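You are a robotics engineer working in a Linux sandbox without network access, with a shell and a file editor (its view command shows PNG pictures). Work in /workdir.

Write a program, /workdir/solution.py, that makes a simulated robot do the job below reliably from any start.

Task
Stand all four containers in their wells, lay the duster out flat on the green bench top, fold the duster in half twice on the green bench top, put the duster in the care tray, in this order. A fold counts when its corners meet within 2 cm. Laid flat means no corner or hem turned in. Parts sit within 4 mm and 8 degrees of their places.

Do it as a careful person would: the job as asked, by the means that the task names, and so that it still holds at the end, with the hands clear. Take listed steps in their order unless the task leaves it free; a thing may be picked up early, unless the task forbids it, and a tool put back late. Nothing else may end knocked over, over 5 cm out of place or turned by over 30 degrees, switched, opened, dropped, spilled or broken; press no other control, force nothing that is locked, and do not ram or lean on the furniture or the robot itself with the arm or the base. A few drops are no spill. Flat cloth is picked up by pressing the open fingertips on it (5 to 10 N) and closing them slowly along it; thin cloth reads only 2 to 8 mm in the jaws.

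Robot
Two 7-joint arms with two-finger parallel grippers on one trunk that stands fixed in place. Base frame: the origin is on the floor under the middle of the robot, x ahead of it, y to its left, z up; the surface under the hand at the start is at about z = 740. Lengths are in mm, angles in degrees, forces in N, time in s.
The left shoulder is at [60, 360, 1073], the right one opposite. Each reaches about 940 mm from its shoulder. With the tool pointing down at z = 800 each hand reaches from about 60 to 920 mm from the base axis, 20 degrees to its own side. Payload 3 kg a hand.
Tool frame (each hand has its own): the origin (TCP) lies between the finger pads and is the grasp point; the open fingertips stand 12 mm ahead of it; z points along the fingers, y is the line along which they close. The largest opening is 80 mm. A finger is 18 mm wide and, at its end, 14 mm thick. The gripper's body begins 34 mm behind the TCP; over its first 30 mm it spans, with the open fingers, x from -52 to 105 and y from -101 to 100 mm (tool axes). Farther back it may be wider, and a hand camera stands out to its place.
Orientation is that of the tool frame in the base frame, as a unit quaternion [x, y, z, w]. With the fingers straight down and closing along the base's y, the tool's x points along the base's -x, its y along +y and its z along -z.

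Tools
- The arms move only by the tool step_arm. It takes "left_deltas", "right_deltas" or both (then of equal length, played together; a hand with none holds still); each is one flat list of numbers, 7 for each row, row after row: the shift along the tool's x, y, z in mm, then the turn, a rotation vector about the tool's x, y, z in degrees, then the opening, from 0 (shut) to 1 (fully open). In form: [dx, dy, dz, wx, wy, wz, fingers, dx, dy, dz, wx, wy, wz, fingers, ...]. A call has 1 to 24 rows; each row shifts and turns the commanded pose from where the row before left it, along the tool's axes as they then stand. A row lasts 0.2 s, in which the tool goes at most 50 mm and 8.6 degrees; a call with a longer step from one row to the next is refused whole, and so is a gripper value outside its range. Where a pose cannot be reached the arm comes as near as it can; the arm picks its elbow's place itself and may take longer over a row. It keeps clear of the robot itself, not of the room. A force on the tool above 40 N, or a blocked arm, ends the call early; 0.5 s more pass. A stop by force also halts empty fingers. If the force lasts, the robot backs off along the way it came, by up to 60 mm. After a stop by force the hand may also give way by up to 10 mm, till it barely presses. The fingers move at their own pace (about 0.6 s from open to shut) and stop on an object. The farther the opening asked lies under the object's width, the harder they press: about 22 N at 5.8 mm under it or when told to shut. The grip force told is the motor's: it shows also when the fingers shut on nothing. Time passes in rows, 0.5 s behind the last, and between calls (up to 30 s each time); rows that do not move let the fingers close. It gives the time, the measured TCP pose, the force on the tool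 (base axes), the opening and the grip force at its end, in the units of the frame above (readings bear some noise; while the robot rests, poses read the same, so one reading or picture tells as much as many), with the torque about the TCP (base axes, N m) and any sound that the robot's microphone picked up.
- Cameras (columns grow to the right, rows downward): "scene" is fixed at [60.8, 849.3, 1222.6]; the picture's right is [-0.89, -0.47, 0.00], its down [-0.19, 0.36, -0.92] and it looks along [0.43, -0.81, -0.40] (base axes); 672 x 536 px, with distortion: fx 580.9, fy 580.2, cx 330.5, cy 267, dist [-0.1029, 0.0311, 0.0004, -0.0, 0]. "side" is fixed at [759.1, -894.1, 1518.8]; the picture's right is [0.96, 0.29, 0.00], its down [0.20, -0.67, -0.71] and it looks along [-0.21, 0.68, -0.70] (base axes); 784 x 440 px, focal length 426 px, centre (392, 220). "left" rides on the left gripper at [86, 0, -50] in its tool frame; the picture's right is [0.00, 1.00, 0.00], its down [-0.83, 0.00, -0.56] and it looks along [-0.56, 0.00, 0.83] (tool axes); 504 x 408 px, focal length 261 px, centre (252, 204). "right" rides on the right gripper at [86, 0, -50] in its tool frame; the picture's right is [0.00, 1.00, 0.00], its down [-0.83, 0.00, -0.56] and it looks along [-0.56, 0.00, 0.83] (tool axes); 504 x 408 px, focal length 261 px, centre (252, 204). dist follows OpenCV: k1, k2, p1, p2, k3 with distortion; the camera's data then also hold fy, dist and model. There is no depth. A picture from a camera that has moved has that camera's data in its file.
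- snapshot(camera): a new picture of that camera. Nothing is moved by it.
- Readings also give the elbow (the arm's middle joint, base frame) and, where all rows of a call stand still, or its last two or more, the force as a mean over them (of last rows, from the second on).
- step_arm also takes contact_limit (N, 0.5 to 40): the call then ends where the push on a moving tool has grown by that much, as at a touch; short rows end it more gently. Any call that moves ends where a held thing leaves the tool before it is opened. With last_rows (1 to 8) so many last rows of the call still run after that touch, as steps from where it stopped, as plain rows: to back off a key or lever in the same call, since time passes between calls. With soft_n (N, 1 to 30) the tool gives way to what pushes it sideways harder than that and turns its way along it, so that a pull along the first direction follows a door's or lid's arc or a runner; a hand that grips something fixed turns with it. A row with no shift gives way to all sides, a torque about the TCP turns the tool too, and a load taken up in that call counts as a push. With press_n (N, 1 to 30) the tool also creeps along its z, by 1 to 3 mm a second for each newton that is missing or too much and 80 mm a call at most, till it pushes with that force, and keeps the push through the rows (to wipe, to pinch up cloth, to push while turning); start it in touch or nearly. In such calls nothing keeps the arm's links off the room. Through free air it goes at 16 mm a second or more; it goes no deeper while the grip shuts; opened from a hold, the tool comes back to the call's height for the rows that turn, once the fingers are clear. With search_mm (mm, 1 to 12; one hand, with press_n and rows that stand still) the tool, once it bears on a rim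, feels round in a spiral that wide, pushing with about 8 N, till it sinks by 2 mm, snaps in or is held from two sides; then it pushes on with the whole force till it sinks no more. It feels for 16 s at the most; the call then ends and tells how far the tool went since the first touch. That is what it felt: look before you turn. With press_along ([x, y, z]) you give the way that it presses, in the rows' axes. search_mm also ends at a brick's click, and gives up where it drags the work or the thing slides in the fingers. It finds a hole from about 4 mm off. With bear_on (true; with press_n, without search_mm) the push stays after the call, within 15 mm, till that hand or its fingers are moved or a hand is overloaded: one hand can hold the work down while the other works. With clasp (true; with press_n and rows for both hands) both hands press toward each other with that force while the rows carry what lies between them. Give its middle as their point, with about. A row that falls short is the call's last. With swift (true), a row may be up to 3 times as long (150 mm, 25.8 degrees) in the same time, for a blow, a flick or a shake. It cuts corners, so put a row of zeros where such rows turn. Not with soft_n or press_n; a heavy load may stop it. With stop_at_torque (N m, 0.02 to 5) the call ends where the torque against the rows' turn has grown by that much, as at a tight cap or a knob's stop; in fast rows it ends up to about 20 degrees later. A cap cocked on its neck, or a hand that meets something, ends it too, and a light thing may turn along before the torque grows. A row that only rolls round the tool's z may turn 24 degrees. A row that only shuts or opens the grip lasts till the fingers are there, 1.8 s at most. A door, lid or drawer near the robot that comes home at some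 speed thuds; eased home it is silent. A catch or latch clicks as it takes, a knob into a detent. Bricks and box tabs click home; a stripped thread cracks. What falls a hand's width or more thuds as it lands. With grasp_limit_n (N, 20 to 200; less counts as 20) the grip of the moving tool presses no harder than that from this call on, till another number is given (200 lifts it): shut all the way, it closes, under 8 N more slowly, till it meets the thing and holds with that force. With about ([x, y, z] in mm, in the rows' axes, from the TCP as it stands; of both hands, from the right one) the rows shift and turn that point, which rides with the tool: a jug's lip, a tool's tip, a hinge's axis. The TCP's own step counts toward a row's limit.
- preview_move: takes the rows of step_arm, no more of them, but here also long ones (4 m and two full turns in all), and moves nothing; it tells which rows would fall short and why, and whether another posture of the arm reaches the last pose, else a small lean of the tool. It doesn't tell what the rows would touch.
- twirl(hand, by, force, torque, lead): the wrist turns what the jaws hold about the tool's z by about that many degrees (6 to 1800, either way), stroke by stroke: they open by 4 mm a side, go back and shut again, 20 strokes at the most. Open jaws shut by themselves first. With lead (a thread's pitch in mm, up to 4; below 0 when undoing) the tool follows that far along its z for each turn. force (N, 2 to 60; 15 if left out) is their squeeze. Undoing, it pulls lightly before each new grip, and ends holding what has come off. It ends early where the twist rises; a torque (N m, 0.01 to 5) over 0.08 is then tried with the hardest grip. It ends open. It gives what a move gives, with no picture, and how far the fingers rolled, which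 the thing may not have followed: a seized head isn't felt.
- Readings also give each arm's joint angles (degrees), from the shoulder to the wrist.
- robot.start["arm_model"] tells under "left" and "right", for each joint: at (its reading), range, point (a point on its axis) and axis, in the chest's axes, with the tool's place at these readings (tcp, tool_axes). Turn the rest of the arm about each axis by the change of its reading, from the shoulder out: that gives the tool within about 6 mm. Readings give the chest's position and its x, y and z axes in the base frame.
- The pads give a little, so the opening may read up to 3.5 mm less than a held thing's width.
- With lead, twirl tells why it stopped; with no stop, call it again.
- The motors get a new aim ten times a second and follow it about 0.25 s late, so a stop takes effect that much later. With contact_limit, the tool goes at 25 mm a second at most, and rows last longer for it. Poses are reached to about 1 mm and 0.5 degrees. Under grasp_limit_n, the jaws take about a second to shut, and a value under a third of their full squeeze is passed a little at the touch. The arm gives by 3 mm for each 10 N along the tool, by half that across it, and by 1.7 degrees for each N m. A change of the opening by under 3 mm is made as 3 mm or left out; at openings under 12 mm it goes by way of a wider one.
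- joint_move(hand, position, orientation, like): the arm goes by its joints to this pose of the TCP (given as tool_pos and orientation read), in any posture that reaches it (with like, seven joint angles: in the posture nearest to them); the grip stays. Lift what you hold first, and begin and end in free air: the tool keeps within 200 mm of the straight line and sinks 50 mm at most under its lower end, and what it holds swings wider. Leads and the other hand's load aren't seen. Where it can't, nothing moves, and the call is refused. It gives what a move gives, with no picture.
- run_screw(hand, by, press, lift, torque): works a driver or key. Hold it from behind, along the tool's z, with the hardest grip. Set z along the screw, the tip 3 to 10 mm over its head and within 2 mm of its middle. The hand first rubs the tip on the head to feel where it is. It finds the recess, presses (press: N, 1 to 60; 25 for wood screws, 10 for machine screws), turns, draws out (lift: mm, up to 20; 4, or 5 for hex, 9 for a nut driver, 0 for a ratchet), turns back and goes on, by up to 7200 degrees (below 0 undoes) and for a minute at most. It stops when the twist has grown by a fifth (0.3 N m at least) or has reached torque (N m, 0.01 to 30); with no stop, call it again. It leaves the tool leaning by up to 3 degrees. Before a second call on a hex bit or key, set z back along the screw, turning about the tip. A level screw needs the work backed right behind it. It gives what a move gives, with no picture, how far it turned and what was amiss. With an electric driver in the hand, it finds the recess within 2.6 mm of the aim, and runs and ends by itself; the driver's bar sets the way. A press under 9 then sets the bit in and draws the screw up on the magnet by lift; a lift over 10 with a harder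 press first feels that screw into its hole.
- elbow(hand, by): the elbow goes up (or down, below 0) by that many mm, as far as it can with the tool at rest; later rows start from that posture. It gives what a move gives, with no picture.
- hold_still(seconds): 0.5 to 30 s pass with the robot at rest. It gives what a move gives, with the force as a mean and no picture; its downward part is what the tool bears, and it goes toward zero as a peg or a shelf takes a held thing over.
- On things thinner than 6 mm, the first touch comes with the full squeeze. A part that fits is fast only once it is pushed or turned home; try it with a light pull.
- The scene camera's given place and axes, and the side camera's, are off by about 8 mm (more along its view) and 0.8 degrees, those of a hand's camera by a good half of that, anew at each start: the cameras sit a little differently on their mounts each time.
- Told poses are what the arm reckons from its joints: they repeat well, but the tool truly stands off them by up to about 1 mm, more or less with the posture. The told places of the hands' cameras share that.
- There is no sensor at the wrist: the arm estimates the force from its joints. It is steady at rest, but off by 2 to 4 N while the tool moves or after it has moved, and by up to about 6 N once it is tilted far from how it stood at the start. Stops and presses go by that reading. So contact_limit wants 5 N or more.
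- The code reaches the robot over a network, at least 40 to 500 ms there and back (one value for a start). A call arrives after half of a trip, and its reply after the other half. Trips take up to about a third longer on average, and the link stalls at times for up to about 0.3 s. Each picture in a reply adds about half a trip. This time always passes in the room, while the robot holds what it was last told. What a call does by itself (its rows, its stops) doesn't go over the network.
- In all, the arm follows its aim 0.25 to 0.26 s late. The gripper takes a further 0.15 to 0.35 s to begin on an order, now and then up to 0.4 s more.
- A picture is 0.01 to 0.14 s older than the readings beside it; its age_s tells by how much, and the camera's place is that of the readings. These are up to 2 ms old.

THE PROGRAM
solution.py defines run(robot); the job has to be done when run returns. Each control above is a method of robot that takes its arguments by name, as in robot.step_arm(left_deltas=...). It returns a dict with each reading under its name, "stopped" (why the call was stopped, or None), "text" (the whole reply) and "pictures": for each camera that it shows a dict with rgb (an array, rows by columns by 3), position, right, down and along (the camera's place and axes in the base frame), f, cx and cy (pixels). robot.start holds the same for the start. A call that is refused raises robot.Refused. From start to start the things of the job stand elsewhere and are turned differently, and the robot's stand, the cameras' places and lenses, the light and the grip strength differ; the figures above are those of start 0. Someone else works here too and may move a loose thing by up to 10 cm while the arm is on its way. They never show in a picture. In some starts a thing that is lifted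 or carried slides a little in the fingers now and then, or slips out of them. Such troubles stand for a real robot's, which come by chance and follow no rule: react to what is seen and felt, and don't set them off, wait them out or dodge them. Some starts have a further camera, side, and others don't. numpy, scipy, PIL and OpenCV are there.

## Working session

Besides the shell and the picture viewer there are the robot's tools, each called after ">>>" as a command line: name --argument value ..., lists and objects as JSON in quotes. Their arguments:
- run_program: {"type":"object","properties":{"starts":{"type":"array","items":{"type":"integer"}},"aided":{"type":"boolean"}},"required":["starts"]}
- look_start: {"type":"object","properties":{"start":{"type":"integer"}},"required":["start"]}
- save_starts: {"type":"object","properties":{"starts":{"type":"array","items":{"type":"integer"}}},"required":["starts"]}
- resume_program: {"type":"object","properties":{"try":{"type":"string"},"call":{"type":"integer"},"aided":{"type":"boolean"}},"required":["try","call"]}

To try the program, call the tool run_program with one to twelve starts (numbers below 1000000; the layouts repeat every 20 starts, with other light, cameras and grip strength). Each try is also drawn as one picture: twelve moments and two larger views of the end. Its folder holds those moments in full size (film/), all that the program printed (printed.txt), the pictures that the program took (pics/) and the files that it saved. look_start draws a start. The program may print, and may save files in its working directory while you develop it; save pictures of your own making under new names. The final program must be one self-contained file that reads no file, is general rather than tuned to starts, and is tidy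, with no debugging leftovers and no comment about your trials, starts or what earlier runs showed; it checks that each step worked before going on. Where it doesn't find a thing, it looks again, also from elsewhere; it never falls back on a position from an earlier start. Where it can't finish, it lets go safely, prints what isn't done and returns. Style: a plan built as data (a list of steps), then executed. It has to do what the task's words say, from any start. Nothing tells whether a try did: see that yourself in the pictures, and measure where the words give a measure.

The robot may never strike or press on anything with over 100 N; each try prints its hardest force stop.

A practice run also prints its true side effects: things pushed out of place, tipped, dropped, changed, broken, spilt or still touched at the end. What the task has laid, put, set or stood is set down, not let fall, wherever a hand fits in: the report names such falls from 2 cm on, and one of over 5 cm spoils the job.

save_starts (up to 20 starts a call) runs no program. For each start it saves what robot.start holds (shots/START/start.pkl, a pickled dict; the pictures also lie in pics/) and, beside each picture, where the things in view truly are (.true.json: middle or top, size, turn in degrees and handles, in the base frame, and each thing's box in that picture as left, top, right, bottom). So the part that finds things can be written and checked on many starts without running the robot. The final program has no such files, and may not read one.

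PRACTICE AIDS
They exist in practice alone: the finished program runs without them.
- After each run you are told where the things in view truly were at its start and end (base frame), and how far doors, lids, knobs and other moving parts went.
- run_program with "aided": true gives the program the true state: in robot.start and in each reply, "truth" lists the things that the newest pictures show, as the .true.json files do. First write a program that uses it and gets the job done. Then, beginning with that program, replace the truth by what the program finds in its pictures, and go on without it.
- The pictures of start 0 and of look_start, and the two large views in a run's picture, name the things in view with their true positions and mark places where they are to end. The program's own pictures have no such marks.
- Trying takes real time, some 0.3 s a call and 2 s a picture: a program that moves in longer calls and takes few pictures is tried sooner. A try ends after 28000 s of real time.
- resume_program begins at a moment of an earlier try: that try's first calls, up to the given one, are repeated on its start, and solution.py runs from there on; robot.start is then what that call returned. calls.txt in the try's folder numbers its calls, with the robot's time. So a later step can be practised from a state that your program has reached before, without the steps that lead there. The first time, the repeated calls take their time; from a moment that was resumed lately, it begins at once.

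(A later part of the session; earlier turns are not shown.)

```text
   at [510.  104.  760.2] [ 511.2 -102.9  759.8]
  338 S4_2: (742,135,1) (520,91,1) (481,-103,3) (764,-85,9) top 36 open 0.71 w 80.1,79.7 Fy -0.2,-0.1 rt 693
   sides [221.2 226.3 197.9 283.6]
  344 heap: (742,135,1) (520,91,1) (481,-103,3) (764,-85,9) top 36 open 0.71 w 80.1,79.7 Fy 12.1,-10.2 rt 700
   pinch heap left [717.2 145.7] err [-106.9    3.6] z,F,T [1038.     8.5    1.5] w 0.0 0.0
   stopped: stopped in row 4 (right hand): the force on the tool passed its limit at 53 N (the readings are from after the stop) (hand on the other arm); the commanded pose is now the measured one
  359 heap: (742,135,1) (520,91,1) (481,-103,3) (764,-85,9) top 36 open 0.71 w 79.7,79.7 Fy 1.1,-0.1 rt 714
   stopped: stopped in row 4 (right hand): the force on the tool passed its limit at 44 N (the readings are from after the stop) (hand on the other arm); the commanded pose is now the measured one
   pinch heap left [717.  146.8] err [-78.5 -17.3] z,F,T [1025.8    6.7    0.8] w 0.0 0.0
flat False

start 3: the program ran to its end; ended at 139 s after 57 calls; force stops 7, the hardest at 46 N; side effects: ca wax on the floor; picture: runs/011_start3/film.png
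truly, at the start (base frame, mm): light oil bottle middle [431.0, 213.0, 790.0], turned 125.0 degrees; metal polish pot middle [565.0, 245.0, 766.0], turned 54.0 degrees; grease tub middle [511.0, 173.0, 770.0], turned 51.0 degrees; wax stick middle [492.0, 292.0, 771.0], turned 92.0 degrees; duster middle [537.0, -42.0, 763.0], its own corners [[534.0, -47.0, 741.0], [532.0, 65.0, 741.0], [566.0, -43.0, 794.0], [541.0, -186.0, 741.0]], 20% lying open; green bench top top [610.0, -35.0, 740.0], turned 90.0 degrees; care tray top [504.0, -350.0, 748.0], turned 90.0 degrees; light switch rocker middle [884.0, 250.0, 1193.0], turned to 7.0 degrees (shut -7.0, open 7.0); care tray middle [535.0, -350.0, 754.0], turned -90.0 degrees
truly, at the end (base frame, mm): light oil bottle middle [379.0, 405.0, 790.0], turned 125.0 degrees; metal polish pot middle [544.0, 404.0, 766.0], turned 53.0 degrees; grease tub middle [476.0, 405.0, 770.0], turned 49.0 degrees; wax stick middle [421.0, 266.0, 12.0], turned -2.0 degrees; duster middle [537.0, -42.0, 763.0], its own corners [[534.0, -47.0, 741.0], [532.0, 65.0, 741.0], [566.0, -43.0, 794.0], [541.0, -186.0, 741.0]], 20% lying open; green bench top top [610.0, -35.0, 740.0], turned 90.0 degrees; care tray top [492.0, -350.0, 748.0], turned 89.0 degrees; care tray middle [523.0, -351.0, 754.0], turned -91.0 degrees
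truly, parts that move: light switch rocker turns from -7 (shut) to 7 (open) degrees: 7 at the start, 7 to 7 on the way, 7 at the end; door lever turns from 0 (shut) to 40 (open) degrees: -0 at the start, -0 to -0 on the way, -0 at the end
gap 52 press 10 n 5
   stopped: stopped in row 13 (left hand): the force on the tool passed its limit at 40 N (the readings are from after the stop); the commanded pose is now the measured one
   53 cleared: (534,-47,1) (532,65,1) (566,-43,54) (541,-186,1) top 65 open 0.2 w 66.1,80.0 Fy -1.0,-0.1 rt 60
   58 heap: (534,-47,1) (532,65,1) (566,-43,54) (541,-186,1) top 65 open 0.2 w 80.0,80.0 Fy 0.4,-1.5 rt 68
   stopped: stopped in row 6 (right hand): the force on the tool passed its limit at 40 N (the readings are from after the stop); the commanded pose is now the measured one
   stopped: stopped in row 3 (right hand): the force on the tool passed its limit at 40 N (the readings are from after the stop); the commanded pose is now the measured one
   pinch heap right [ 672.7 -395. ] err [ 0.2 -0.1] z,F,T [779.9   9.8  -0.1] w 25.6 0.0
   78 heap: (534,-47,1) (532,65,1) (566,-43,54) (541,-186,1) top 65 open 0.2 w 80.0,80.0 Fy 0.9,-1.1 rt 90
   stopped: stopped in row 6 (right hand): the force on the tool passed its limit at 40 N (the readings are from after the stop); the commanded pose is now the measured one
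   stopped: stopped in row 2 (right hand): the force on the tool passed its limit at 40 N (the readings are from after the stop); the commanded pose is now the measured one
   pinch heap right [ 674.4 -392.3] err [0.1 1.5] z,F,T [779.7   9.4  -0.3] w 31.3 0.0
   99 heap: (534,-47,1) (532,65,1) (566,-43,54) (541,-186,1) top 65 open 0.2 w 80.0,79.8 Fy 0.8,-0.8 rt 110
   stopped: stopped in row 6 (right hand): the force on the tool passed its limit at 46 N (the readings are from after the stop); the commanded pose is now the measured one
   pinch heap right [ 673.8 -395.9] err [2.  0.4] z,F,T [779.9  10.   -0.2] w 0.0 0.0
  121 heap: (534,-47,1) (532,65,1) (566,-43,54) (541,-186,1) top 65 open 0.2 w 80.0,79.8 Fy 0.6,0.2 rt 135
   stopped: stopped in row 6 (right hand): the force on the tool passed its limit at 40 N (the readings are from after the stop); the commanded pose is now the measured one
   pinch heap right [ 663.8 -394.9] err [ 0.9 -0. ] z,F,T [780.1   9.1  -0.1] w 0.0 0.0
flat False

start 4: the program crashed; ended at 478 s after 169 calls; force stops 4, the hardest at 40 N; side effects: none; picture: runs/011_start4/film.png
truly, at the start (base frame, mm): light oil bottle middle [764.0, 28.0, 790.0], turned -125.0 degrees; metal polish pot middle [679.0, 311.0, 766.0], turned -30.0 degrees; grease tub middle [585.0, 169.0, 770.0], turned 25.0 degrees; wax stick middle [575.0, 347.0, 771.0], turned -132.0 degrees; duster middle [690.0, -43.0, 760.0], its own corners [[676.0, -68.0, 741.0], [673.0, 66.0, 742.0], [662.0, -48.0, 817.0], [657.0, -173.0, 741.0]], 23% lying open; green bench top top [660.0, -35.0, 740.0], turned 90.0 degrees; care tray top [554.0, -350.0, 748.0], turned 90.0 degrees; care tray middle [585.0, -350.0, 754.0], turned -90.0 degrees
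truly, at the end (base frame, mm): light oil bottle middle [430.0, 403.0, 790.0], turned -126.0 degrees; metal polish pot middle [597.0, 406.0, 766.0], turned -30.0 degrees; grease tub middle [523.0, 404.0, 770.0], turned 26.0 degrees; wax stick middle [481.0, 405.0, 771.0], turned -134.0 degrees; duster middle [558.0, -57.0, 752.0], its own corners [[527.0, 2.0, 741.0], [588.0, 136.0, 741.0], [544.0, -55.0, 741.0], [567.0, -229.0, 741.0]], 44% lying open; green bench top top [660.0, -35.0, 740.0], turned 90.0 degrees; care tray top [554.0, -350.0, 748.0], turned 90.0 degrees; care tray middle [585.0, -350.0, 754.0], turned -90.0 degrees
truly, parts that move: light switch rocker turns from -7 (shut) to 7 (open) degrees: 7 at the start, 7 to 7 on the way, 7 at the end; door lever turns from 0 (shut) to 40 (open) degrees: -0 at the start, -0 to -0 on the way, -0 at the end
258.1]
  331 heap: (601,139,1) (502,176,3) (476,-101,1) (725,-34,12) top 36 open 0.67 w 80.0,79.6 Fy -0.1,1.6 rt 744
   pinch heap left [468.4 152.5] err [0.3 1.2] z,F,T [754.8   6.9   0. ] w 7.2 6.8
  355 hang: (487,-221,243) (532,-153,395) (462,-199,204) (510,-249,113) top 438 open 0.15 w 6.4,79.6 Fy -0.6,0.8 rt 792
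  366 kite: (532,135,13) (590,298,15) (569,99,17) (632,-11,12) top 59 open 0.39 w 6.4,79.6 Fy -0.5,1.0 rt 824
   kite length 300.81974669226753
   pinch tip right [613.6  18.5] err [0.6 0.2] z,F,T [753.8   6.5   0. ] w 2.0 2.0
  392 hang: (510,242,177) (536,286,61) (528,204,173) (535,200,397) top 428 open 0.17 w 79.6,2.0 Fy -1.0,2.0 rt 894
  402 kite: (523,0,1) (580,142,1) (544,-53,1) (570,-229,1) top 53 open 0.45 w 79.6,2.0 Fy 0.2,2.2 rt 916
   kite length 371.0084230849753
   pinch Q left [605.  24.] err [ 0.1 -1.4] z,F,T [796.8  -1.2  -0.1] w 53.6 0.0
  421 kite: (523,-1,1) (581,141,1) (544,-54,1) (568,-228,1) top 52 open 0.44 w 80.0,2.0 Fy -0.9,0.8 rt 956
   pinch Q left [510.  37.] err [ 0.2 -0.5] z,F,T [753.8   6.3   0.1] w 0.0 0.0
  442 kite: (527,2,1) (588,136,1) (544,-55,1) (568,-227,1) top 52 open 0.44 w 79.6,2.0 Fy -1.6,1.2 rt 1001
   stopped: stopped in row 1 (right hand): the force on the tool passed its limit at 40 N (the readings are from after the stop); the commanded pose is now the measured one
  455 heap: (527,2,1) (588,136,1) (544,-55,1) (567,-229,1) top 41 open 0.44 w 79.6,80.0 Fy -0.4,2.4 rt 1014
   stopped: stopped in row 6 (right hand): the force on the tool passed its limit at 40 N (the readings are from after the stop); the commanded pose is now the measured one
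   pinch heap right [ 625.3 -416.1] err [-0.3 -0.4] z,F,T [780.    5.5   0.5] w 0.0 0.0
  477 heap: (527,2,1) (588,136,1) (544,-55,1) (567,-229,1) top 41 open 0.44 w 79.6,80.0 Fy 0.3,1.8 rt 1031
Traceback (most recent call last):
  File "solution.py", line 15, in run
    try: print('flat',b.spread())
                      ~~~~~~~~^^
  File "/workdir/dev/proto.py", line 97, in spread
    if not s.pinches({h:(spot(o,tip+r*20,r,s.gap),r)},'heap'): s.drop(); continue
                         ~~~~^^^^^^^^^^^^^^^^^^^^
  File "/workdir/dev/lib.py", line 121, in spot
    return best[1]
           ~~~~^^^
TypeError: 'NoneType' object is not subscriptable

start 5: the program crashed; ended at 264 s after 110 calls; force stops 9, the hardest at 46 N; side effects: none; picture: runs/011_start5/film.png
truly, at the start (base frame, mm): light oil bottle middle [650.0, 103.0, 790.0], turned 170.0 degrees; metal polish pot middle [525.0, 107.0, 766.0], turned 38.0 degrees; grease tub middle [454.0, 193.0, 770.0], turned -146.0 degrees; wax stick middle [626.0, 253.0, 771.0], turned 136.0 degrees; duster middle [581.0, -127.0, 760.0], its own corners [[589.0, -156.0, 741.0], [545.0, -22.0, 756.0], [478.0, -142.0, 755.0], [600.0, -272.0, 741.0]], 29% lying open; green bench top top [610.0, -85.0, 740.0], turned 90.0 degrees; care tray top [504.0, -400.0, 748.0], turned 90.0 degrees; light switch rocker middle [883.0, 200.0, 1193.0], turned to 7.0 degrees (shut -7.0, open 7.0); care tray middle [535.0, -400.0, 754.0], turned -90.0 degrees
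truly, at the end (base frame, mm): light oil bottle middle [373.0, 354.0, 790.0], turned 170.0 degrees; metal polish pot middle [547.0, 353.0, 766.0], turned 38.0 degrees; grease tub middle [476.0, 354.0, 770.0], turned -147.0 degrees; wax stick middle [434.0, 354.0, 771.0], turned 135.0 degrees; duster middle [518.0, 152.0, 755.0], its own corners [[523.0, 263.0, 767.0], [530.0, 106.0, 741.0], [532.0, -52.0, 752.0], [507.0, 91.0, 741.0]], 34% lying open; green bench top top [610.0, -85.0, 740.0], turned 90.0 degrees; care tray top [529.0, -391.0, 748.0], turned 94.0 degrees; care tray middle [560.0, -389.0, 754.0], turned -86.0 degrees; light switch rocker middle [883.0, 200.0, 1193.0], turned to 7.0 degrees (shut -7.0, open 7.0)
truly, parts that move: light switch rocker turns from -7 (shut) to 7 (open) degrees: 7 at the start, 7 to 7 on the way, 7 at the end; door lever turns from 0 (shut) to 40 (open) degrees: -0 at the start, -0 to -0 on the way, -0 at the end
ed one
   pinch Q right [ 631. -312.] err [2.3 0. ] z,F,T [779.  10.  -0.] w 22.3 21.5
   stopped: stopped in row 4 (right hand): the held thing left the tool; the commanded pose is now the measured one
  168 hang2: (520,235,126) (502,124,1) (581,-45,9) (492,104,12) top 158 open 0.3 w 6.4,0.0 Fy -0.7,1.2 rt 393
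   at [520.2 232.8 873.3] [ 632.6 -312.5  874.7]
  179 heap: (517,245,19) (502,125,1) (582,-44,11) (495,101,1) top 56 open 0.36 w 79.5,79.5 Fy -0.6,-0.2 rt 411
   pinch heap left [516.4 233. ] err [ 0.2 -0.4] z,F,T [754.1   9.4   0.4] w 5.8 4.6
  206 hang: (450,-197,437) (479,-245,297) (488,-267,165) (450,-264,288) top 460 open 0.1 w 4.9,79.5 Fy 1.4,0.4 rt 489
  215 kite: (511,252,55) (530,106,1) (532,-52,12) (507,91,1) top 78 open 0.3 w 4.6,79.5 Fy 0.0,1.6 rt 516
   kite length 705.8580664694567
   stopped: stopped in row 6 (right hand): the force on the tool passed its limit at 40 N (the readings are from after the stop); the commanded pose is now the measured one
   stopped: stopped in row 8 (right hand): the force on the tool passed its limit at 40 N (the readings are from after the stop); the commanded pose is now the measured one
   pinch Q right [ 649. -345.] err [ 1.1 -0.4] z,F,T [779.8   9.6   0. ] w 29.6 0.0
  234 kite: (511,253,55) (530,106,1) (532,-52,12) (507,91,1) top 78 open 0.3 w 4.6,80.0 Fy -0.1,0.8 rt 578
   stopped: stopped in row 6 (right hand): the force on the tool passed its limit at 40 N (the readings are from after the stop); the commanded pose is now the measured one
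   pinch Q right [ 580. -439.] err [ 0.  -0.5] z,F,T [760.5  10.4  -0.2] w 40.6 0.0
  254 kite: (511,253,55) (530,106,1) (532,-52,12) (507,91,1) top 78 open 0.3 w 4.6,80.0 Fy 0.4,1.2 rt 627
  264 heap: (523,263,27) (530,106,1) (532,-52,12) (507,91,1) top 54 open 0.34 w 79.8,80.0 Fy 0.9,-0.3 rt 647
Traceback (most recent call last):
  File "solution.py", line 15, in run
    try: print('flat',b.spread())
                      ~~~~~~~~^^
  File "/workdir/dev/proto.py", line 97, in spread
    if not s.pinches({h:(spot(o,tip+r*20,r,s.gap),r)},'heap'): s.drop(); continue
                         ~~~~^^^^^^^^^^^^^^^^^^^^
  File "/workdir/dev/lib.py", line 121, in spot
    return best[1]
           ~~~~^^^
TypeError: 'NoneType' object is not subscriptable

start 6: the program crashed; ended at 313 s after 132 calls; force stops 5, the hardest at 40 N; side effects: none; picture: runs/011_start6/film.png
truly, at the start (base frame, mm): light oil bottle middle [471.0, 353.0, 790.0], turned -15.0 degrees; metal polish pot middle [719.0, 236.0, 766.0], turned 93.0 degrees; grease tub middle [542.0, 301.0, 770.0], turned 130.0 degrees; wax stick middle [667.0, 89.0, 771.0], turned 21.0 degrees; duster middle [531.0, -43.0, 762.0], its own corners [[536.0, -38.0, 741.0], [556.0, 53.0, 742.0], [479.0, 22.0, 797.0], [476.0, -145.0, 741.0]], 25% lying open; green bench top top [560.0, -35.0, 740.0], turned 90.0 degrees; care tray top [454.0, -350.0, 748.0], turned 90.0 degrees; light switch rocker middle [834.0, 250.0, 1193.0], turned to 7.0 degrees (shut -7.0, open 7.0); care tray middle [485.0, -350.0, 754.0], turned -90.0 degrees
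truly, at the end (base frame, mm): light oil bottle middle [330.0, 403.0, 790.0], turned -15.0 degrees; metal polish pot middle [718.0, 297.0, 766.0], turned 99.0 degrees; grease tub middle [423.0, 403.0, 770.0], turned 130.0 degrees; wax stick middle [384.0, 402.0, 771.0], turned 22.0 degrees; duster middle [609.0, 82.0, 747.0], its own corners [[589.0, 278.0, 743.0], [516.0, 81.0, 760.0], [632.0, -130.0, 757.0], [483.0, 93.0, 741.0]], 37% lying open; green bench top top [560.0, -35.0, 740.0], turned 90.0 degrees; care tray top [454.0, -350.0, 748.0], turned 90.0 degrees; light switch rocker middle [834.0, 250.0, 1193.0], turned to 7.0 degrees (shut -7.0, open 7.0); care tray middle [485.0, -350.0, 754.0], turned -90.0 degrees
truly, parts that move: light switch rocker turns from -7 (shut) to 7 (open) degrees: 7 at the start, 7 to 7 on the way, 7 at the end
F,T [760.2   4.7  -0.2] w 0.0 0.0
  181 kite: (481,236,1) (444,178,2) (392,22,1) (491,118,1) top 66 open 0.29 w 5.0,79.9 Fy 0.0,0.5 rt 470
  191 heap: (481,221,4) (443,179,2) (392,22,1) (491,117,1) top 60 open 0.32 w 79.5,79.9 Fy -1.6,-0.4 rt 485
   pinch heap left [475.7 272.5] err [-0.4 -0.5] z,F,T [756.    5.6   0.2] w 8.2 7.9
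  213 hang: (416,-224,409) (450,-210,276) (371,-270,197) (461,-221,269) top 449 open 0.12 w 7.9,79.9 Fy -0.6,-1.3 rt 540
  222 kite: (477,226,29) (455,142,2) (377,13,1) (502,136,1) top 74 open 0.3 w 7.9,79.9 Fy -0.9,-0.1 rt 569
   kite length 281.41687938004003
   pinch tip right [391.8  60.8] err [ 0.2 -0.7] z,F,T [754.7   7.5   0. ] w 4.0 3.6
  247 hang: (381,283,62) (354,232,240) (399,199,440) (415,194,190) top 440 open 0.09 w 79.9,3.6 Fy -2.1,1.1 rt 664
  257 kite: (370,136,6) (435,-71,1) (457,-253,60) (478,-49,1) top 60 open 0.39 w 79.9,3.6 Fy -0.9,0.0 rt 695
   kite length 370.7418104287672
   pinch Q left [458.  58.] err [ 0.3 -1. ] z,F,T [755.6   5.6   0.2] w 0.0 0.0
  280 kite: (414,137,5) (438,-74,1) (457,-253,60) (483,-56,1) top 60 open 0.37 w 79.9,3.6 Fy 0.2,0.7 rt 788
   pinch Q left [422.   5.] err [ 0.4 -0.1] z,F,T [755.4   5.5  -0.4] w 3.6 3.6
  298 hang2: (309,265,221) (290,88,156) (308,-107,304) (338,106,116) top 304 open 0.18 w 3.6,3.6 Fy -0.7,1.7 rt 861
   at [ 320.3  155.7 1029.7] [ 319.6  -74.6 1029.5]
  302 laid: (570,268,1) (517,81,23) (619,-108,36) (482,93,1) top 36 open 0.33 w 3.6,3.6 Fy -1.5,-0.5 rt 884
   at [630.7 155.3 760.9] [630.6 -75.9 760.8]
  313 S3: (589,278,3) (516,81,20) (632,-130,17) (483,93,1) top 37 open 0.37 w 79.9,79.9 Fy -1.1,-0.8 rt 903
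Traceback (most recent call last):
  File "solution.py", line 15, in run
    try: print('flat',b.spread())
                      ~~~~~~~~^^
  File "/workdir/dev/proto.py", line 118, in spread
    jobs,away=s.hem_jobs(o,D,E,s.gap,(13,0))
              ~~~~~~~~~~^^^^^^^^^^^^^^^^^^^^
  File "/workdir/dev/proto.py", line 86, in hem_jobs
    pa=spot(o,a+t*inset[0]+n*(gap/2+8),t,gap); pb=spot(o,b-t*inset[1]+n*(gap/2+8),t,gap)
                                                  ~~~~^^^^^^^^^^^^^^^^^^^^^^^^^^^^^^^^^^
  File "/workdir/dev/lib.py", line 121, in spot
    return best[1]
           ~~~~^^^
TypeError: 'NoneType' object is not subscriptable

start 7: the program ran to its end; ended at 560 s after 207 calls; force stops 3, the hardest at 40 N; side effects: ca cloth is still touched; picture: runs/011_start7/film.png
truly, at the start (base frame, mm): light oil bottle middle [576.0, 304.0, 790.0], turned 157.0 degrees; metal polish pot middle [477.0, 134.0, 766.0], turned -112.0 degrees; grease tub middle [718.0, 325.0, 770.0], turned 40.0 degrees; wax stick middle [462.0, 318.0, 771.0], turned 144.0 degrees; duster middle [722.0, 7.0, 760.0], its own corners [[716.0, -11.0, 741.0], [654.0, 100.0, 761.0], [659.0, -18.0, 784.0], [776.0, -125.0, 741.0]], 25% lying open; green bench top top [660.0, -35.0, 740.0], turned 90.0 degrees; care tray top [554.0, -350.0, 748.0], turned 90.0 degrees; light switch rocker middle [933.0, 250.0, 1193.0], turned to 7.0 degrees (shut -7.0, open 7.0); care tray middle [585.0, -350.0, 754.0], turned -90.0 degrees
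truly, at the end (base frame, mm): light oil bottle middle [419.0, 403.0, 790.0], turned 143.0 degrees; metal polish pot middle [596.0, 404.0, 766.0], turned -112.0 degrees; grease tub middle [524.0, 404.0, 770.0], turned 42.0 degrees; wax stick middle [483.0, 403.0, 771.0], turned 147.0 degrees; duster middle [552.0, 26.0, 745.0], its own corners [[501.0, 163.0, 741.0], [696.0, 163.0, 741.0], [681.0, 4.0, 743.0], [447.0, -51.0, 741.0]], 62% lying open; green bench top top [660.0, -35.0, 740.0], turned 90.0 degrees; care tray top [554.0, -350.0, 748.0], turned 90.0 degrees; care tray middle [585.0, -350.0, 754.0], turned -90.0 degrees
truly, parts that move: light switch rocker turns from -7 (shut) to 7 (open) degrees: 7 at the start, 7 to 7 on the way, 7 at the end; door lever turns from 0 (shut) to 40 (open) degrees: -0 at the start, -0 to -0 on the way, -0 at the end
pinch Q left [495.   3.] err [0.  0.1] z,F,T [753.6   9.7   0.3] w 3.5 2.6
  405 hang2: (420,22,34) (397,252,240) (420,112,158) (403,-95,254) top 303 open 0.17 w 2.6,2.6 Fy -2.4,1.0 rt 869
   at [ 420.9  161.8 1031.7] [ 420.6  -82.  1030. ]
  410 laid: (497,16,1) (726,164,0) (613,105,2) (733,-108,1) top 39 open 0.5 w 2.6,2.6 Fy -0.8,0.5 rt 881
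   at [730.  162.5 759.7] [729.2 -81.  760.1]
  421 S3: (499,16,1) (727,164,1) (615,106,2) (726,-108,3) top 45 open 0.52 w 79.7,80.0 Fy -0.6,0.9 rt 895
   pinch hem0 left [534.1  44.3] err [0.7 0.3] z,F,T [753.9  10.7   0.1] w 3.5 2.6
   pinch hem0 right [738.6 -57.6] err [-0.1  0.3] z,F,T [754.2  11.3   0.1] w 3.8 3.8
  450 hang2: (798,169,264) (823,105,36) (807,30,121) (796,-96,272) top 315 open 0.15 w 2.6,3.5 Fy -0.7,2.5 rt 951
   at [ 790.6  151.2 1035.3] [ 790.1  -73.1 1035.3]
  454 laid: (493,172,1) (734,128,1) (667,37,4) (485,-99,1) top 43 open 0.57 w 2.6,3.5 Fy -1.2,1.0 rt 964
   at [479.1 153.  761.2] [479.9 -72.4 761. ]
  466 S4_0: (484,171,1) (732,128,1) (665,37,3) (471,-92,1) top 43 open 0.6 w 79.7,80.0 Fy 0.4,2.1 rt 978
   sides [263.3 251.7 113.  233. ]
   pinch hem1 left [694.6 117.4] err [-0.2 -0.5] z,F,T [754.3  10.1  -0.1] w 2.6 2.6
   pinch hem1 right [673.1 -45.9] err [-0.6  0.2] z,F,T [754.7  10.4  -0.2] w 3.8 3.8
  493 hang2: (429,168,47) (427,132,264) (368,-13,307) (392,-59,31) top 319 open 0.12 w 2.6,3.8 Fy -2.0,2.2 rt 1031
   at [ 419.2  120.6 1034.2] [ 420.3  -41.6 1035.9]
  498 laid: (539,166,1) (721,133,1) (683,-19,32) (507,-58,1) top 44 open 0.56 w 2.6,3.8 Fy -1.3,1.4 rt 1045
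   at [734.7 121.  761.5] [733.1 -40.8 758.9]
  510 S4_1: (538,166,1) (729,134,1) (760,30,21) (510,-57,1) top 34 open 0.61 w 80.0,79.4 Fy -1.4,-0.4 rt 1078
   sides [224.8 193.7 110.3 265.5]
   pinch hem2 left [563.  149.2] err [0.9 0.5] z,F,T [754.2   8.2   0.2] w 2.6 2.6
   pinch hem2 right [546.8 -78.9] err [1.  0.1] z,F,T [754.7  11.7  -0.2] w 7.0 6.1
  532 hang2: (798,159,235) (798,166,73) (821,27,93) (785,-53,260) top 311 open 0.12 w 2.6,6.1 Fy -2.3,1.7 rt 1122
   at [ 790.7  152.7 1034.2] [ 788.9  -73.6 1036.9]
  536 laid: (505,163,1) (698,162,1) (681,2,3) (454,-52,1) top 36 open 0.56 w 2.6,6.1 Fy -1.6,2.3 rt 1134
   at [480.3 152.7 760.7] [479.7 -72.7 760.7]
  547 S4_2: (501,163,1) (696,163,1) (681,4,3) (448,-52,1) top 36 open 0.62 w 79.7,80.0 Fy -0.6,-0.1 rt 1148
   sides [221.4 195.  159.7 239.6]
  554 heap: (501,163,1) (696,163,1) (681,4,3) (448,-52,1) top 36 open 0.62 w 79.7,80.0 Fy -1.5,2.0 rt 1153
late

start 8: the program crashed; ended at 71 s after 33 calls; force stops 3, the hardest at 40 N; side effects: none; picture: runs/011_start8/film.png
truly, at the start (base frame, mm): light oil bottle middle [502.0, 114.0, 790.0], turned -48.0 degrees; metal polish pot middle [508.0, 230.0, 766.0], turned 151.0 degrees; grease tub middle [682.0, 308.0, 770.0], turned -42.0 degrees; wax stick middle [722.0, 165.0, 771.0], turned -157.0 degrees; duster middle [681.0, -52.0, 761.0], its own corners [[685.0, -46.0, 741.0], [701.0, 64.0, 762.0], [615.0, -30.0, 765.0], [614.0, -166.0, 741.0]], 25% lying open; green bench top top [710.0, -35.0, 740.0], turned 90.0 degrees; care tray top [604.0, -350.0, 748.0], turned 90.0 degrees; care tray middle [635.0, -350.0, 754.0], turned -90.0 degrees
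truly, at the end (base frame, mm): light oil bottle middle [463.0, 405.0, 790.0], turned -43.0 degrees; metal polish pot middle [508.0, 152.0, 766.0], turned 144.0 degrees; grease tub middle [573.0, 403.0, 770.0], turned -42.0 degrees; wax stick middle [535.0, 403.0, 771.0], turned -157.0 degrees; duster middle [681.0, -52.0, 761.0], its own corners [[685.0, -46.0, 741.0], [701.0, 64.0, 762.0], [615.0, -30.0, 765.0], [614.0, -166.0, 741.0]], 25% lying open; green bench top top [710.0, -35.0, 740.0], turned 90.0 degrees; care tray top [604.0, -350.0, 748.0], turned 90.0 degrees; care tray middle [635.0, -350.0, 754.0], turned -90.0 degrees
truly, parts that move: light switch rocker turns from -7 (shut) to 7 (open) degrees: 7 at the start, 7 to 7 on the way, 7 at the end; door lever turns from 0 (shut) to 40 (open) degrees: -0 at the start, -0 to -0 on the way, -0 at the end
gap 76 press 6 n 12
   stopped: stopped in row 18 (left hand): the force on the tool passed its limit at 40 N (the readings are from after the stop); the commanded pose is now the measured one
   stopped: stopped in row 5 (left hand): the force on the tool passed its limit at 40 N (the readings are from after the stop); the commanded pose is now the measured one
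   stopped: stopped in row 9 (left hand): the force on the tool passed its limit at 40 N (the readings are from after the stop); the commanded pose is now the measured one
   64 cleared: (685,-46,1) (701,64,22) (615,-30,25) (614,-166,1) top 69 open 0.25 w 66.3,80.0 Fy 0.0,0.8 rt 77
   71 heap: (685,-46,1) (701,64,22) (615,-30,25) (614,-166,1) top 69 open 0.25 w 80.0,80.0 Fy 1.0,0.6 rt 90
Traceback (most recent call last):
  File "solution.py", line 15, in run
    try: print('flat',b.spread())
                      ~~~~~~~~^^
  File "/workdir/dev/proto.py", line 97, in spread
    if not s.pinches({h:(spot(o,tip+r*20,r,s.gap),r)},'heap'): s.drop(); continue
                         ~~~~^^^^^^^^^^^^^^^^^^^^
  File "/workdir/dev/lib.py", line 121, in spot
    return best[1]
           ~~~~^^^
TypeError: 'NoneType' object is not subscriptable

start 9: the program ran to its end; ended at 444 s after 196 calls; force stops 15, the hardest at 51 N; side effects: none; picture: runs/011_start9/film.png
truly, at the start (base frame, mm): light oil bottle middle [607.0, 134.0, 790.0], turned 134.0 degrees; metal polish pot middle [459.0, 112.0, 766.0], turned -66.0 degrees; grease tub middle [557.0, 300.0, 770.0], turned 41.0 degrees; wax stick middle [574.0, 221.0, 771.0], turned 73.0 degrees; duster middle [534.0, -99.0, 764.0], its own corners [[530.0, -96.0, 741.0], [477.0, 2.0, 760.0], [475.0, -70.0, 821.0], [551.0, -222.0, 741.0]], 24% lying open; green bench top top [610.0, -85.0, 740.0], turned 90.0 degrees; care tray top [504.0, -400.0, 748.0], turned 90.0 degrees; light switch rocker middle [884.0, 200.0, 1193.0], turned to 7.0 degrees (shut -7.0, open 7.0); care tray middle [535.0, -400.0, 754.0], turned -90.0 degrees
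truly, at the end (base frame, mm): light oil bottle middle [354.0, 356.0, 790.0], turned 137.0 degrees; metal polish pot middle [543.0, 353.0, 766.0], turned -66.0 degrees; grease tub middle [474.0, 355.0, 770.0], turned 42.0 degrees; wax stick middle [434.0, 353.0, 771.0], turned 72.0 degrees; duster middle [484.0, 89.0, 751.0], its own corners [[504.0, 281.0, 753.0], [482.0, 27.0, 741.0], [510.0, -104.0, 741.0], [485.0, 202.0, 741.0]], 35% lying open; green bench top top [610.0, -85.0, 740.0], turned 90.0 degrees; care tray top [504.0, -400.0, 748.0], turned 90.0 degrees; care tray middle [535.0, -400.0, 754.0], turned -90.0 degrees
truly, parts that move: light switch rocker turns from -7 (shut) to 7 (open) degrees: 7 at the start, 7 to 7 on the way, 7 at the end
,-248,275) top 453 open 0.13 w 3.9,80.0 Fy 0.2,-0.8 rt 618
  264 kite: (481,303,42) (465,208,2) (479,-8,1) (558,65,1) top 74 open 0.27 w 3.9,80.0 Fy -0.1,2.2 rt 670
   kite length 703.2891368420246
   stopped: stopped in row 6 (right hand): the force on the tool passed its limit at 46 N (the readings are from after the stop); the commanded pose is now the measured one
   stopped: stopped in row 6 (right hand): the force on the tool passed its limit at 40 N (the readings are from after the stop); the commanded pose is now the measured one
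   pinch Q right [ 641. -326.] err [3.5 1.3] z,F,T [780.5   9.7  -0.1] w 26.1 0.0
  282 kite: (481,303,42) (465,208,2) (479,-8,1) (558,65,1) top 74 open 0.27 w 3.9,80.0 Fy -0.6,0.4 rt 756
   stopped: stopped in row 6 (right hand): the force on the tool passed its limit at 40 N (the readings are from after the stop); the commanded pose is now the measured one
   stopped: stopped in row 12 (right hand): the force on the tool passed its limit at 40 N (the readings are from after the stop); the commanded pose is now the measured one
   pinch Q right [ 569. -441.] err [1.2 0.3] z,F,T [760.4  10.1   0.3] w 0.0 0.0
  302 kite: (481,303,42) (465,208,2) (479,-8,1) (558,65,1) top 74 open 0.27 w 3.9,80.0 Fy -0.1,1.3 rt 811
  312 heap: (594,274,27) (465,207,2) (477,-8,1) (560,72,1) top 61 open 0.31 w 79.6,80.0 Fy 0.2,0.9 rt 828
   pinch heap left [546.8 272. ] err [ 1.1 -2.3] z,F,T [765.2   9.7   0.3] w 3.5 3.1
  334 hang: (482,-242,429) (466,-188,143) (467,-213,69) (493,-227,243) top 439 open 0.1 w 3.1,80.0 Fy -0.4,-0.3 rt 879
  344 kite: (543,210,43) (380,13,3) (457,-93,1) (517,107,1) top 64 open 0.35 w 3.1,80.0 Fy -0.8,-0.8 rt 901
   kite length 336.7138993270102
   pinch tip right [461.9 -70.6] err [ 0.3 -0.7] z,F,T [754.2  12.9  -0.1] w 5.1 2.3
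  372 hang: (473,220,65) (489,242,262) (472,204,399) (418,253,160) top 428 open 0.08 w 80.0,2.3 Fy -0.2,2.6 rt 968
  381 kite: (472,94,23) (460,-63,2) (524,-247,12) (434,34,39) top 46 open 0.37 w 80.0,2.3 Fy -0.2,0.6 rt 992
   kite length 330.28976672007263
   pinch tip left [525.5  92. ] err [ 0.6 -0.4] z,F,T [754.4   9.6   0.2] w 4.3 3.1
  408 hang: (441,-167,394) (463,-196,140) (474,-258,60) (391,-220,265) top 437 open 0.1 w 2.7,80.0 Fy -0.2,0.5 rt 1088
  417 kite: (499,286,16) (482,28,1) (510,-103,1) (485,203,1) top 58 open 0.35 w 2.7,80.0 Fy 0.8,1.6 rt 1109
   kite length 330.1766799760395
   pinch tip right [487.7 -76. ] err [ 0.6 -0.4] z,F,T [754.3   9.7   0.2] w 2.7 2.7
flat False

start 10: the program ran to its end; ended at 130 s after 63 calls; force stops 10, the hardest at 51 N; side effects: none; picture: runs/011_start10/film.png
truly, at the start (base frame, mm): light oil bottle middle [566.0, 318.0, 790.0], turned 95.0 degrees; metal polish pot middle [846.0, 338.0, 766.0], turned 124.0 degrees; grease tub middle [640.0, 208.0, 770.0], turned -62.0 degrees; wax stick middle [588.0, 207.0, 771.0], turned 99.0 degrees; duster middle [719.0, -20.0, 766.0], its own corners [[724.0, -31.0, 741.0], [698.0, 58.0, 741.0], [686.0, 34.0, 830.0], [701.0, -147.0, 741.0]], 22% lying open; care tray top [654.0, -350.0, 748.0], turned 90.0 degrees; care tray middle [685.0, -350.0, 754.0], turned -90.0 degrees
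truly, at the end (base frame, mm): light oil bottle middle [529.0, 404.0, 790.0], turned 94.0 degrees; metal polish pot middle [695.0, 405.0, 766.0], turned 124.0 degrees; grease tub middle [625.0, 405.0, 770.0], turned -64.0 degrees; wax stick middle [591.0, 406.0, 771.0], turned 90.0 degrees; duster middle [719.0, -20.0, 766.0], its own corners [[724.0, -31.0, 741.0], [698.0, 58.0, 741.0], [686.0, 34.0, 830.0], [701.0, -147.0, 741.0]], 22% lying open; care tray top [641.0, -350.0, 748.0], turned 89.0 degrees; care tray middle [672.0, -350.0, 754.0], turned -91.0 degrees
truly, parts that move: light switch rocker turns from -7 (shut) to 7 (open) degrees: 7 at the start, 7 to 7 on the way, 7 at the end
e commanded pose is now the measured one
   stopped: stopped in row 14 (left hand): the force on the tool passed its limit at 48 N (the readings are from after the stop); the commanded pose is now the measured one
   stopped: stopped in row 5 (left hand): the force on the tool passed its limit at 40 N (the readings are from after the stop); the commanded pose is now the measured one
   stopped: stopped in row 9 (left hand): the force on the tool passed its limit at 51 N (the readings are from after the stop); the commanded pose is now the measured one
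   53 cleared: (724,-31,1) (698,58,1) (686,34,90) (701,-147,1) top 90 open 0.22 w 66.3,80.1 Fy -1.6,-0.6 rt 60
   60 heap: (724,-31,1) (698,58,1) (686,34,90) (701,-147,1) top 90 open 0.22 w 80.1,80.1 Fy -2.4,1.0 rt 67
   stopped: stopped in row 6 (right hand): the force on the tool passed its limit at 40 N (the readings are from after the stop); the commanded pose is now the measured one
   pinch heap right [ 819.9 -417.9] err [0.6 0.4] z,F,T [779.1   6.   -0.1] w 0.0 0.0
   79 heap: (724,-31,1) (698,58,1) (686,34,90) (701,-147,1) top 90 open 0.22 w 80.1,80.1 Fy -1.3,-0.2 rt 85
   stopped: stopped in row 6 (right hand): the force on the tool passed its limit at 40 N (the readings are from after the stop); the commanded pose is now the measured one
   stopped: stopped in row 3 (right hand): the force on the tool passed its limit at 40 N (the readings are from after the stop); the commanded pose is now the measured one
   pinch heap right [ 814.3 -415.5] err [-0.3  0.2] z,F,T [779.1   6.1   0.1] w 25.2 0.0
   97 heap: (724,-31,1) (698,58,1) (686,34,90) (701,-147,1) top 90 open 0.22 w 80.1,79.8 Fy -1.4,0.6 rt 107
   stopped: stopped in row 6 (right hand): the force on the tool passed its limit at 40 N (the readings are from after the stop); the commanded pose is now the measured one
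   stopped: stopped in row 4 (right hand): the force on the tool passed its limit at 40 N (the readings are from after the stop); the commanded pose is now the measured one
   pinch heap right [ 817.5 -416.4] err [-1.5 -0.8] z,F,T [779.8   4.9  -0.2] w 12.5 0.0
  115 heap: (724,-31,1) (698,58,1) (686,34,90) (701,-147,1) top 90 open 0.22 w 80.1,79.8 Fy -2.5,0.7 rt 125
   stopped: stopped in row 4 (right hand): the force on the tool passed its limit at 40 N (the readings are from after the stop); the commanded pose is now the measured one
   pinch heap right [ 813.4 -414.5] err [1.6 0.8] z,F,T [779.7   6.1  -0. ] w 13.0 0.0
flat False

start 11: the program ran to its end; ended at 124 s after 57 calls; force stops 7, the hardest at 40 N; side effects: none; picture: runs/011_start11/film.png
truly, at the start (base frame, mm): light oil bottle middle [458.0, 221.0, 790.0], turned 30.0 degrees; metal polish pot middle [669.0, 98.0, 766.0], turned 154.0 degrees; grease tub middle [362.0, 103.0, 770.0], turned 163.0 degrees; wax stick middle [516.0, 335.0, 771.0], turned 111.0 degrees; duster middle [474.0, -82.0, 761.0], its own corners [[478.0, -98.0, 741.0], [426.0, 14.0, 745.0], [416.0, -124.0, 751.0], [545.0, -225.0, 741.0]], 27% lying open; green bench top top [510.0, -85.0, 740.0], turned 90.0 degrees; care tray top [404.0, -400.0, 748.0], turned 90.0 degrees; light switch rocker middle [784.0, 200.0, 1193.0], turned to 7.0 degrees (shut -7.0, open 7.0); care tray middle [435.0, -400.0, 754.0], turned -90.0 degrees
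truly, at the end (base frame, mm): light oil bottle middle [318.0, 326.0, 790.0], turned 30.0 degrees; metal polish pot middle [445.0, 353.0, 766.0], turned 155.0 degrees; grease tub middle [373.0, 355.0, 770.0], turned 161.0 degrees; wax stick middle [333.0, 354.0, 771.0], turned 111.0 degrees; duster middle [474.0, -82.0, 761.0], its own corners [[478.0, -98.0, 741.0], [426.0, 14.0, 745.0], [416.0, -124.0, 751.0], [545.0, -225.0, 741.0]], 27% lying open; green bench top top [510.0, -85.0, 740.0], turned 90.0 degrees; care tray top [404.0, -400.0, 748.0], turned 90.0 degrees; care tray middle [435.0, -400.0, 754.0], turned -90.0 degrees
truly, parts that move: light switch rocker turns from -7 (shut) to 7 (open) degrees: 7 at the start, 7 to 7 on the way, 7 at the end
gap 76 press 10 n 5
   50 cleared: (478,-98,1) (426,14,5) (416,-124,11) (545,-225,1) top 75 open 0.27 w 65.5,80.0 Fy -1.1,0.1 rt 50
   56 heap: (478,-98,1) (426,14,5) (416,-124,11) (545,-225,1) top 75 open 0.27 w 79.5,80.0 Fy -0.3,-1.1 rt 58
   stopped: stopped in row 6 (right hand): the force on the tool passed its limit at 40 N (the readings are from after the stop); the commanded pose is now the measured one
   stopped: stopped in row 2 (right hand): the force on the tool passed its limit at 40 N (the readings are from after the stop); the commanded pose is now the measured one
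   pinch heap right [ 562.2 -406.7] err [ 0.5 -0.7] z,F,T [780.2  10.6  -0.1] w 57.9 0.0
   74 heap: (478,-98,1) (426,14,5) (416,-124,11) (545,-225,1) top 75 open 0.27 w 79.5,80.0 Fy -0.3,-1.4 rt 79
   stopped: stopped in row 6 (right hand): the force on the tool passed its limit at 40 N (the readings are from after the stop); the commanded pose is now the measured one
   stopped: stopped in row 3 (right hand): the force on the tool passed its limit at 40 N (the readings are from after the stop); the commanded pose is now the measured one
   pinch heap right [ 562.9 -409.1] err [0.1 0.5] z,F,T [780.3  10.1   0.4] w 33.7 0.0
   93 heap: (478,-98,1) (426,14,5) (416,-124,11) (545,-225,1) top 75 open 0.27 w 79.5,80.0 Fy -0.9,0.5 rt 100
   stopped: stopped in row 6 (right hand): the force on the tool passed its limit at 40 N (the readings are from after the stop); the commanded pose is now the measured one
   stopped: stopped in row 3 (right hand): the force on the tool passed its limit at 40 N (the readings are from after the stop); the commanded pose is now the measured one
   pinch heap right [ 559.9 -397.9] err [ 0.2 -1. ] z,F,T [780.    9.7  -0.1] w 34.3 0.0
  111 heap: (478,-98,1) (426,14,5) (416,-124,11) (545,-225,1) top 75 open 0.27 w 79.5,79.8 Fy -0.2,0.5 rt 121
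   stopped: stopped in row 1 (right hand): the force on the tool passed its limit at 40 N (the readings are from after the stop); the commanded pose is now the measured one
   pinch heap right [ 372.8 -393.8] err [-0.4  0. ] z,F,T [760.   10.5  -0.1] w 69.7 0.0
flat False
```

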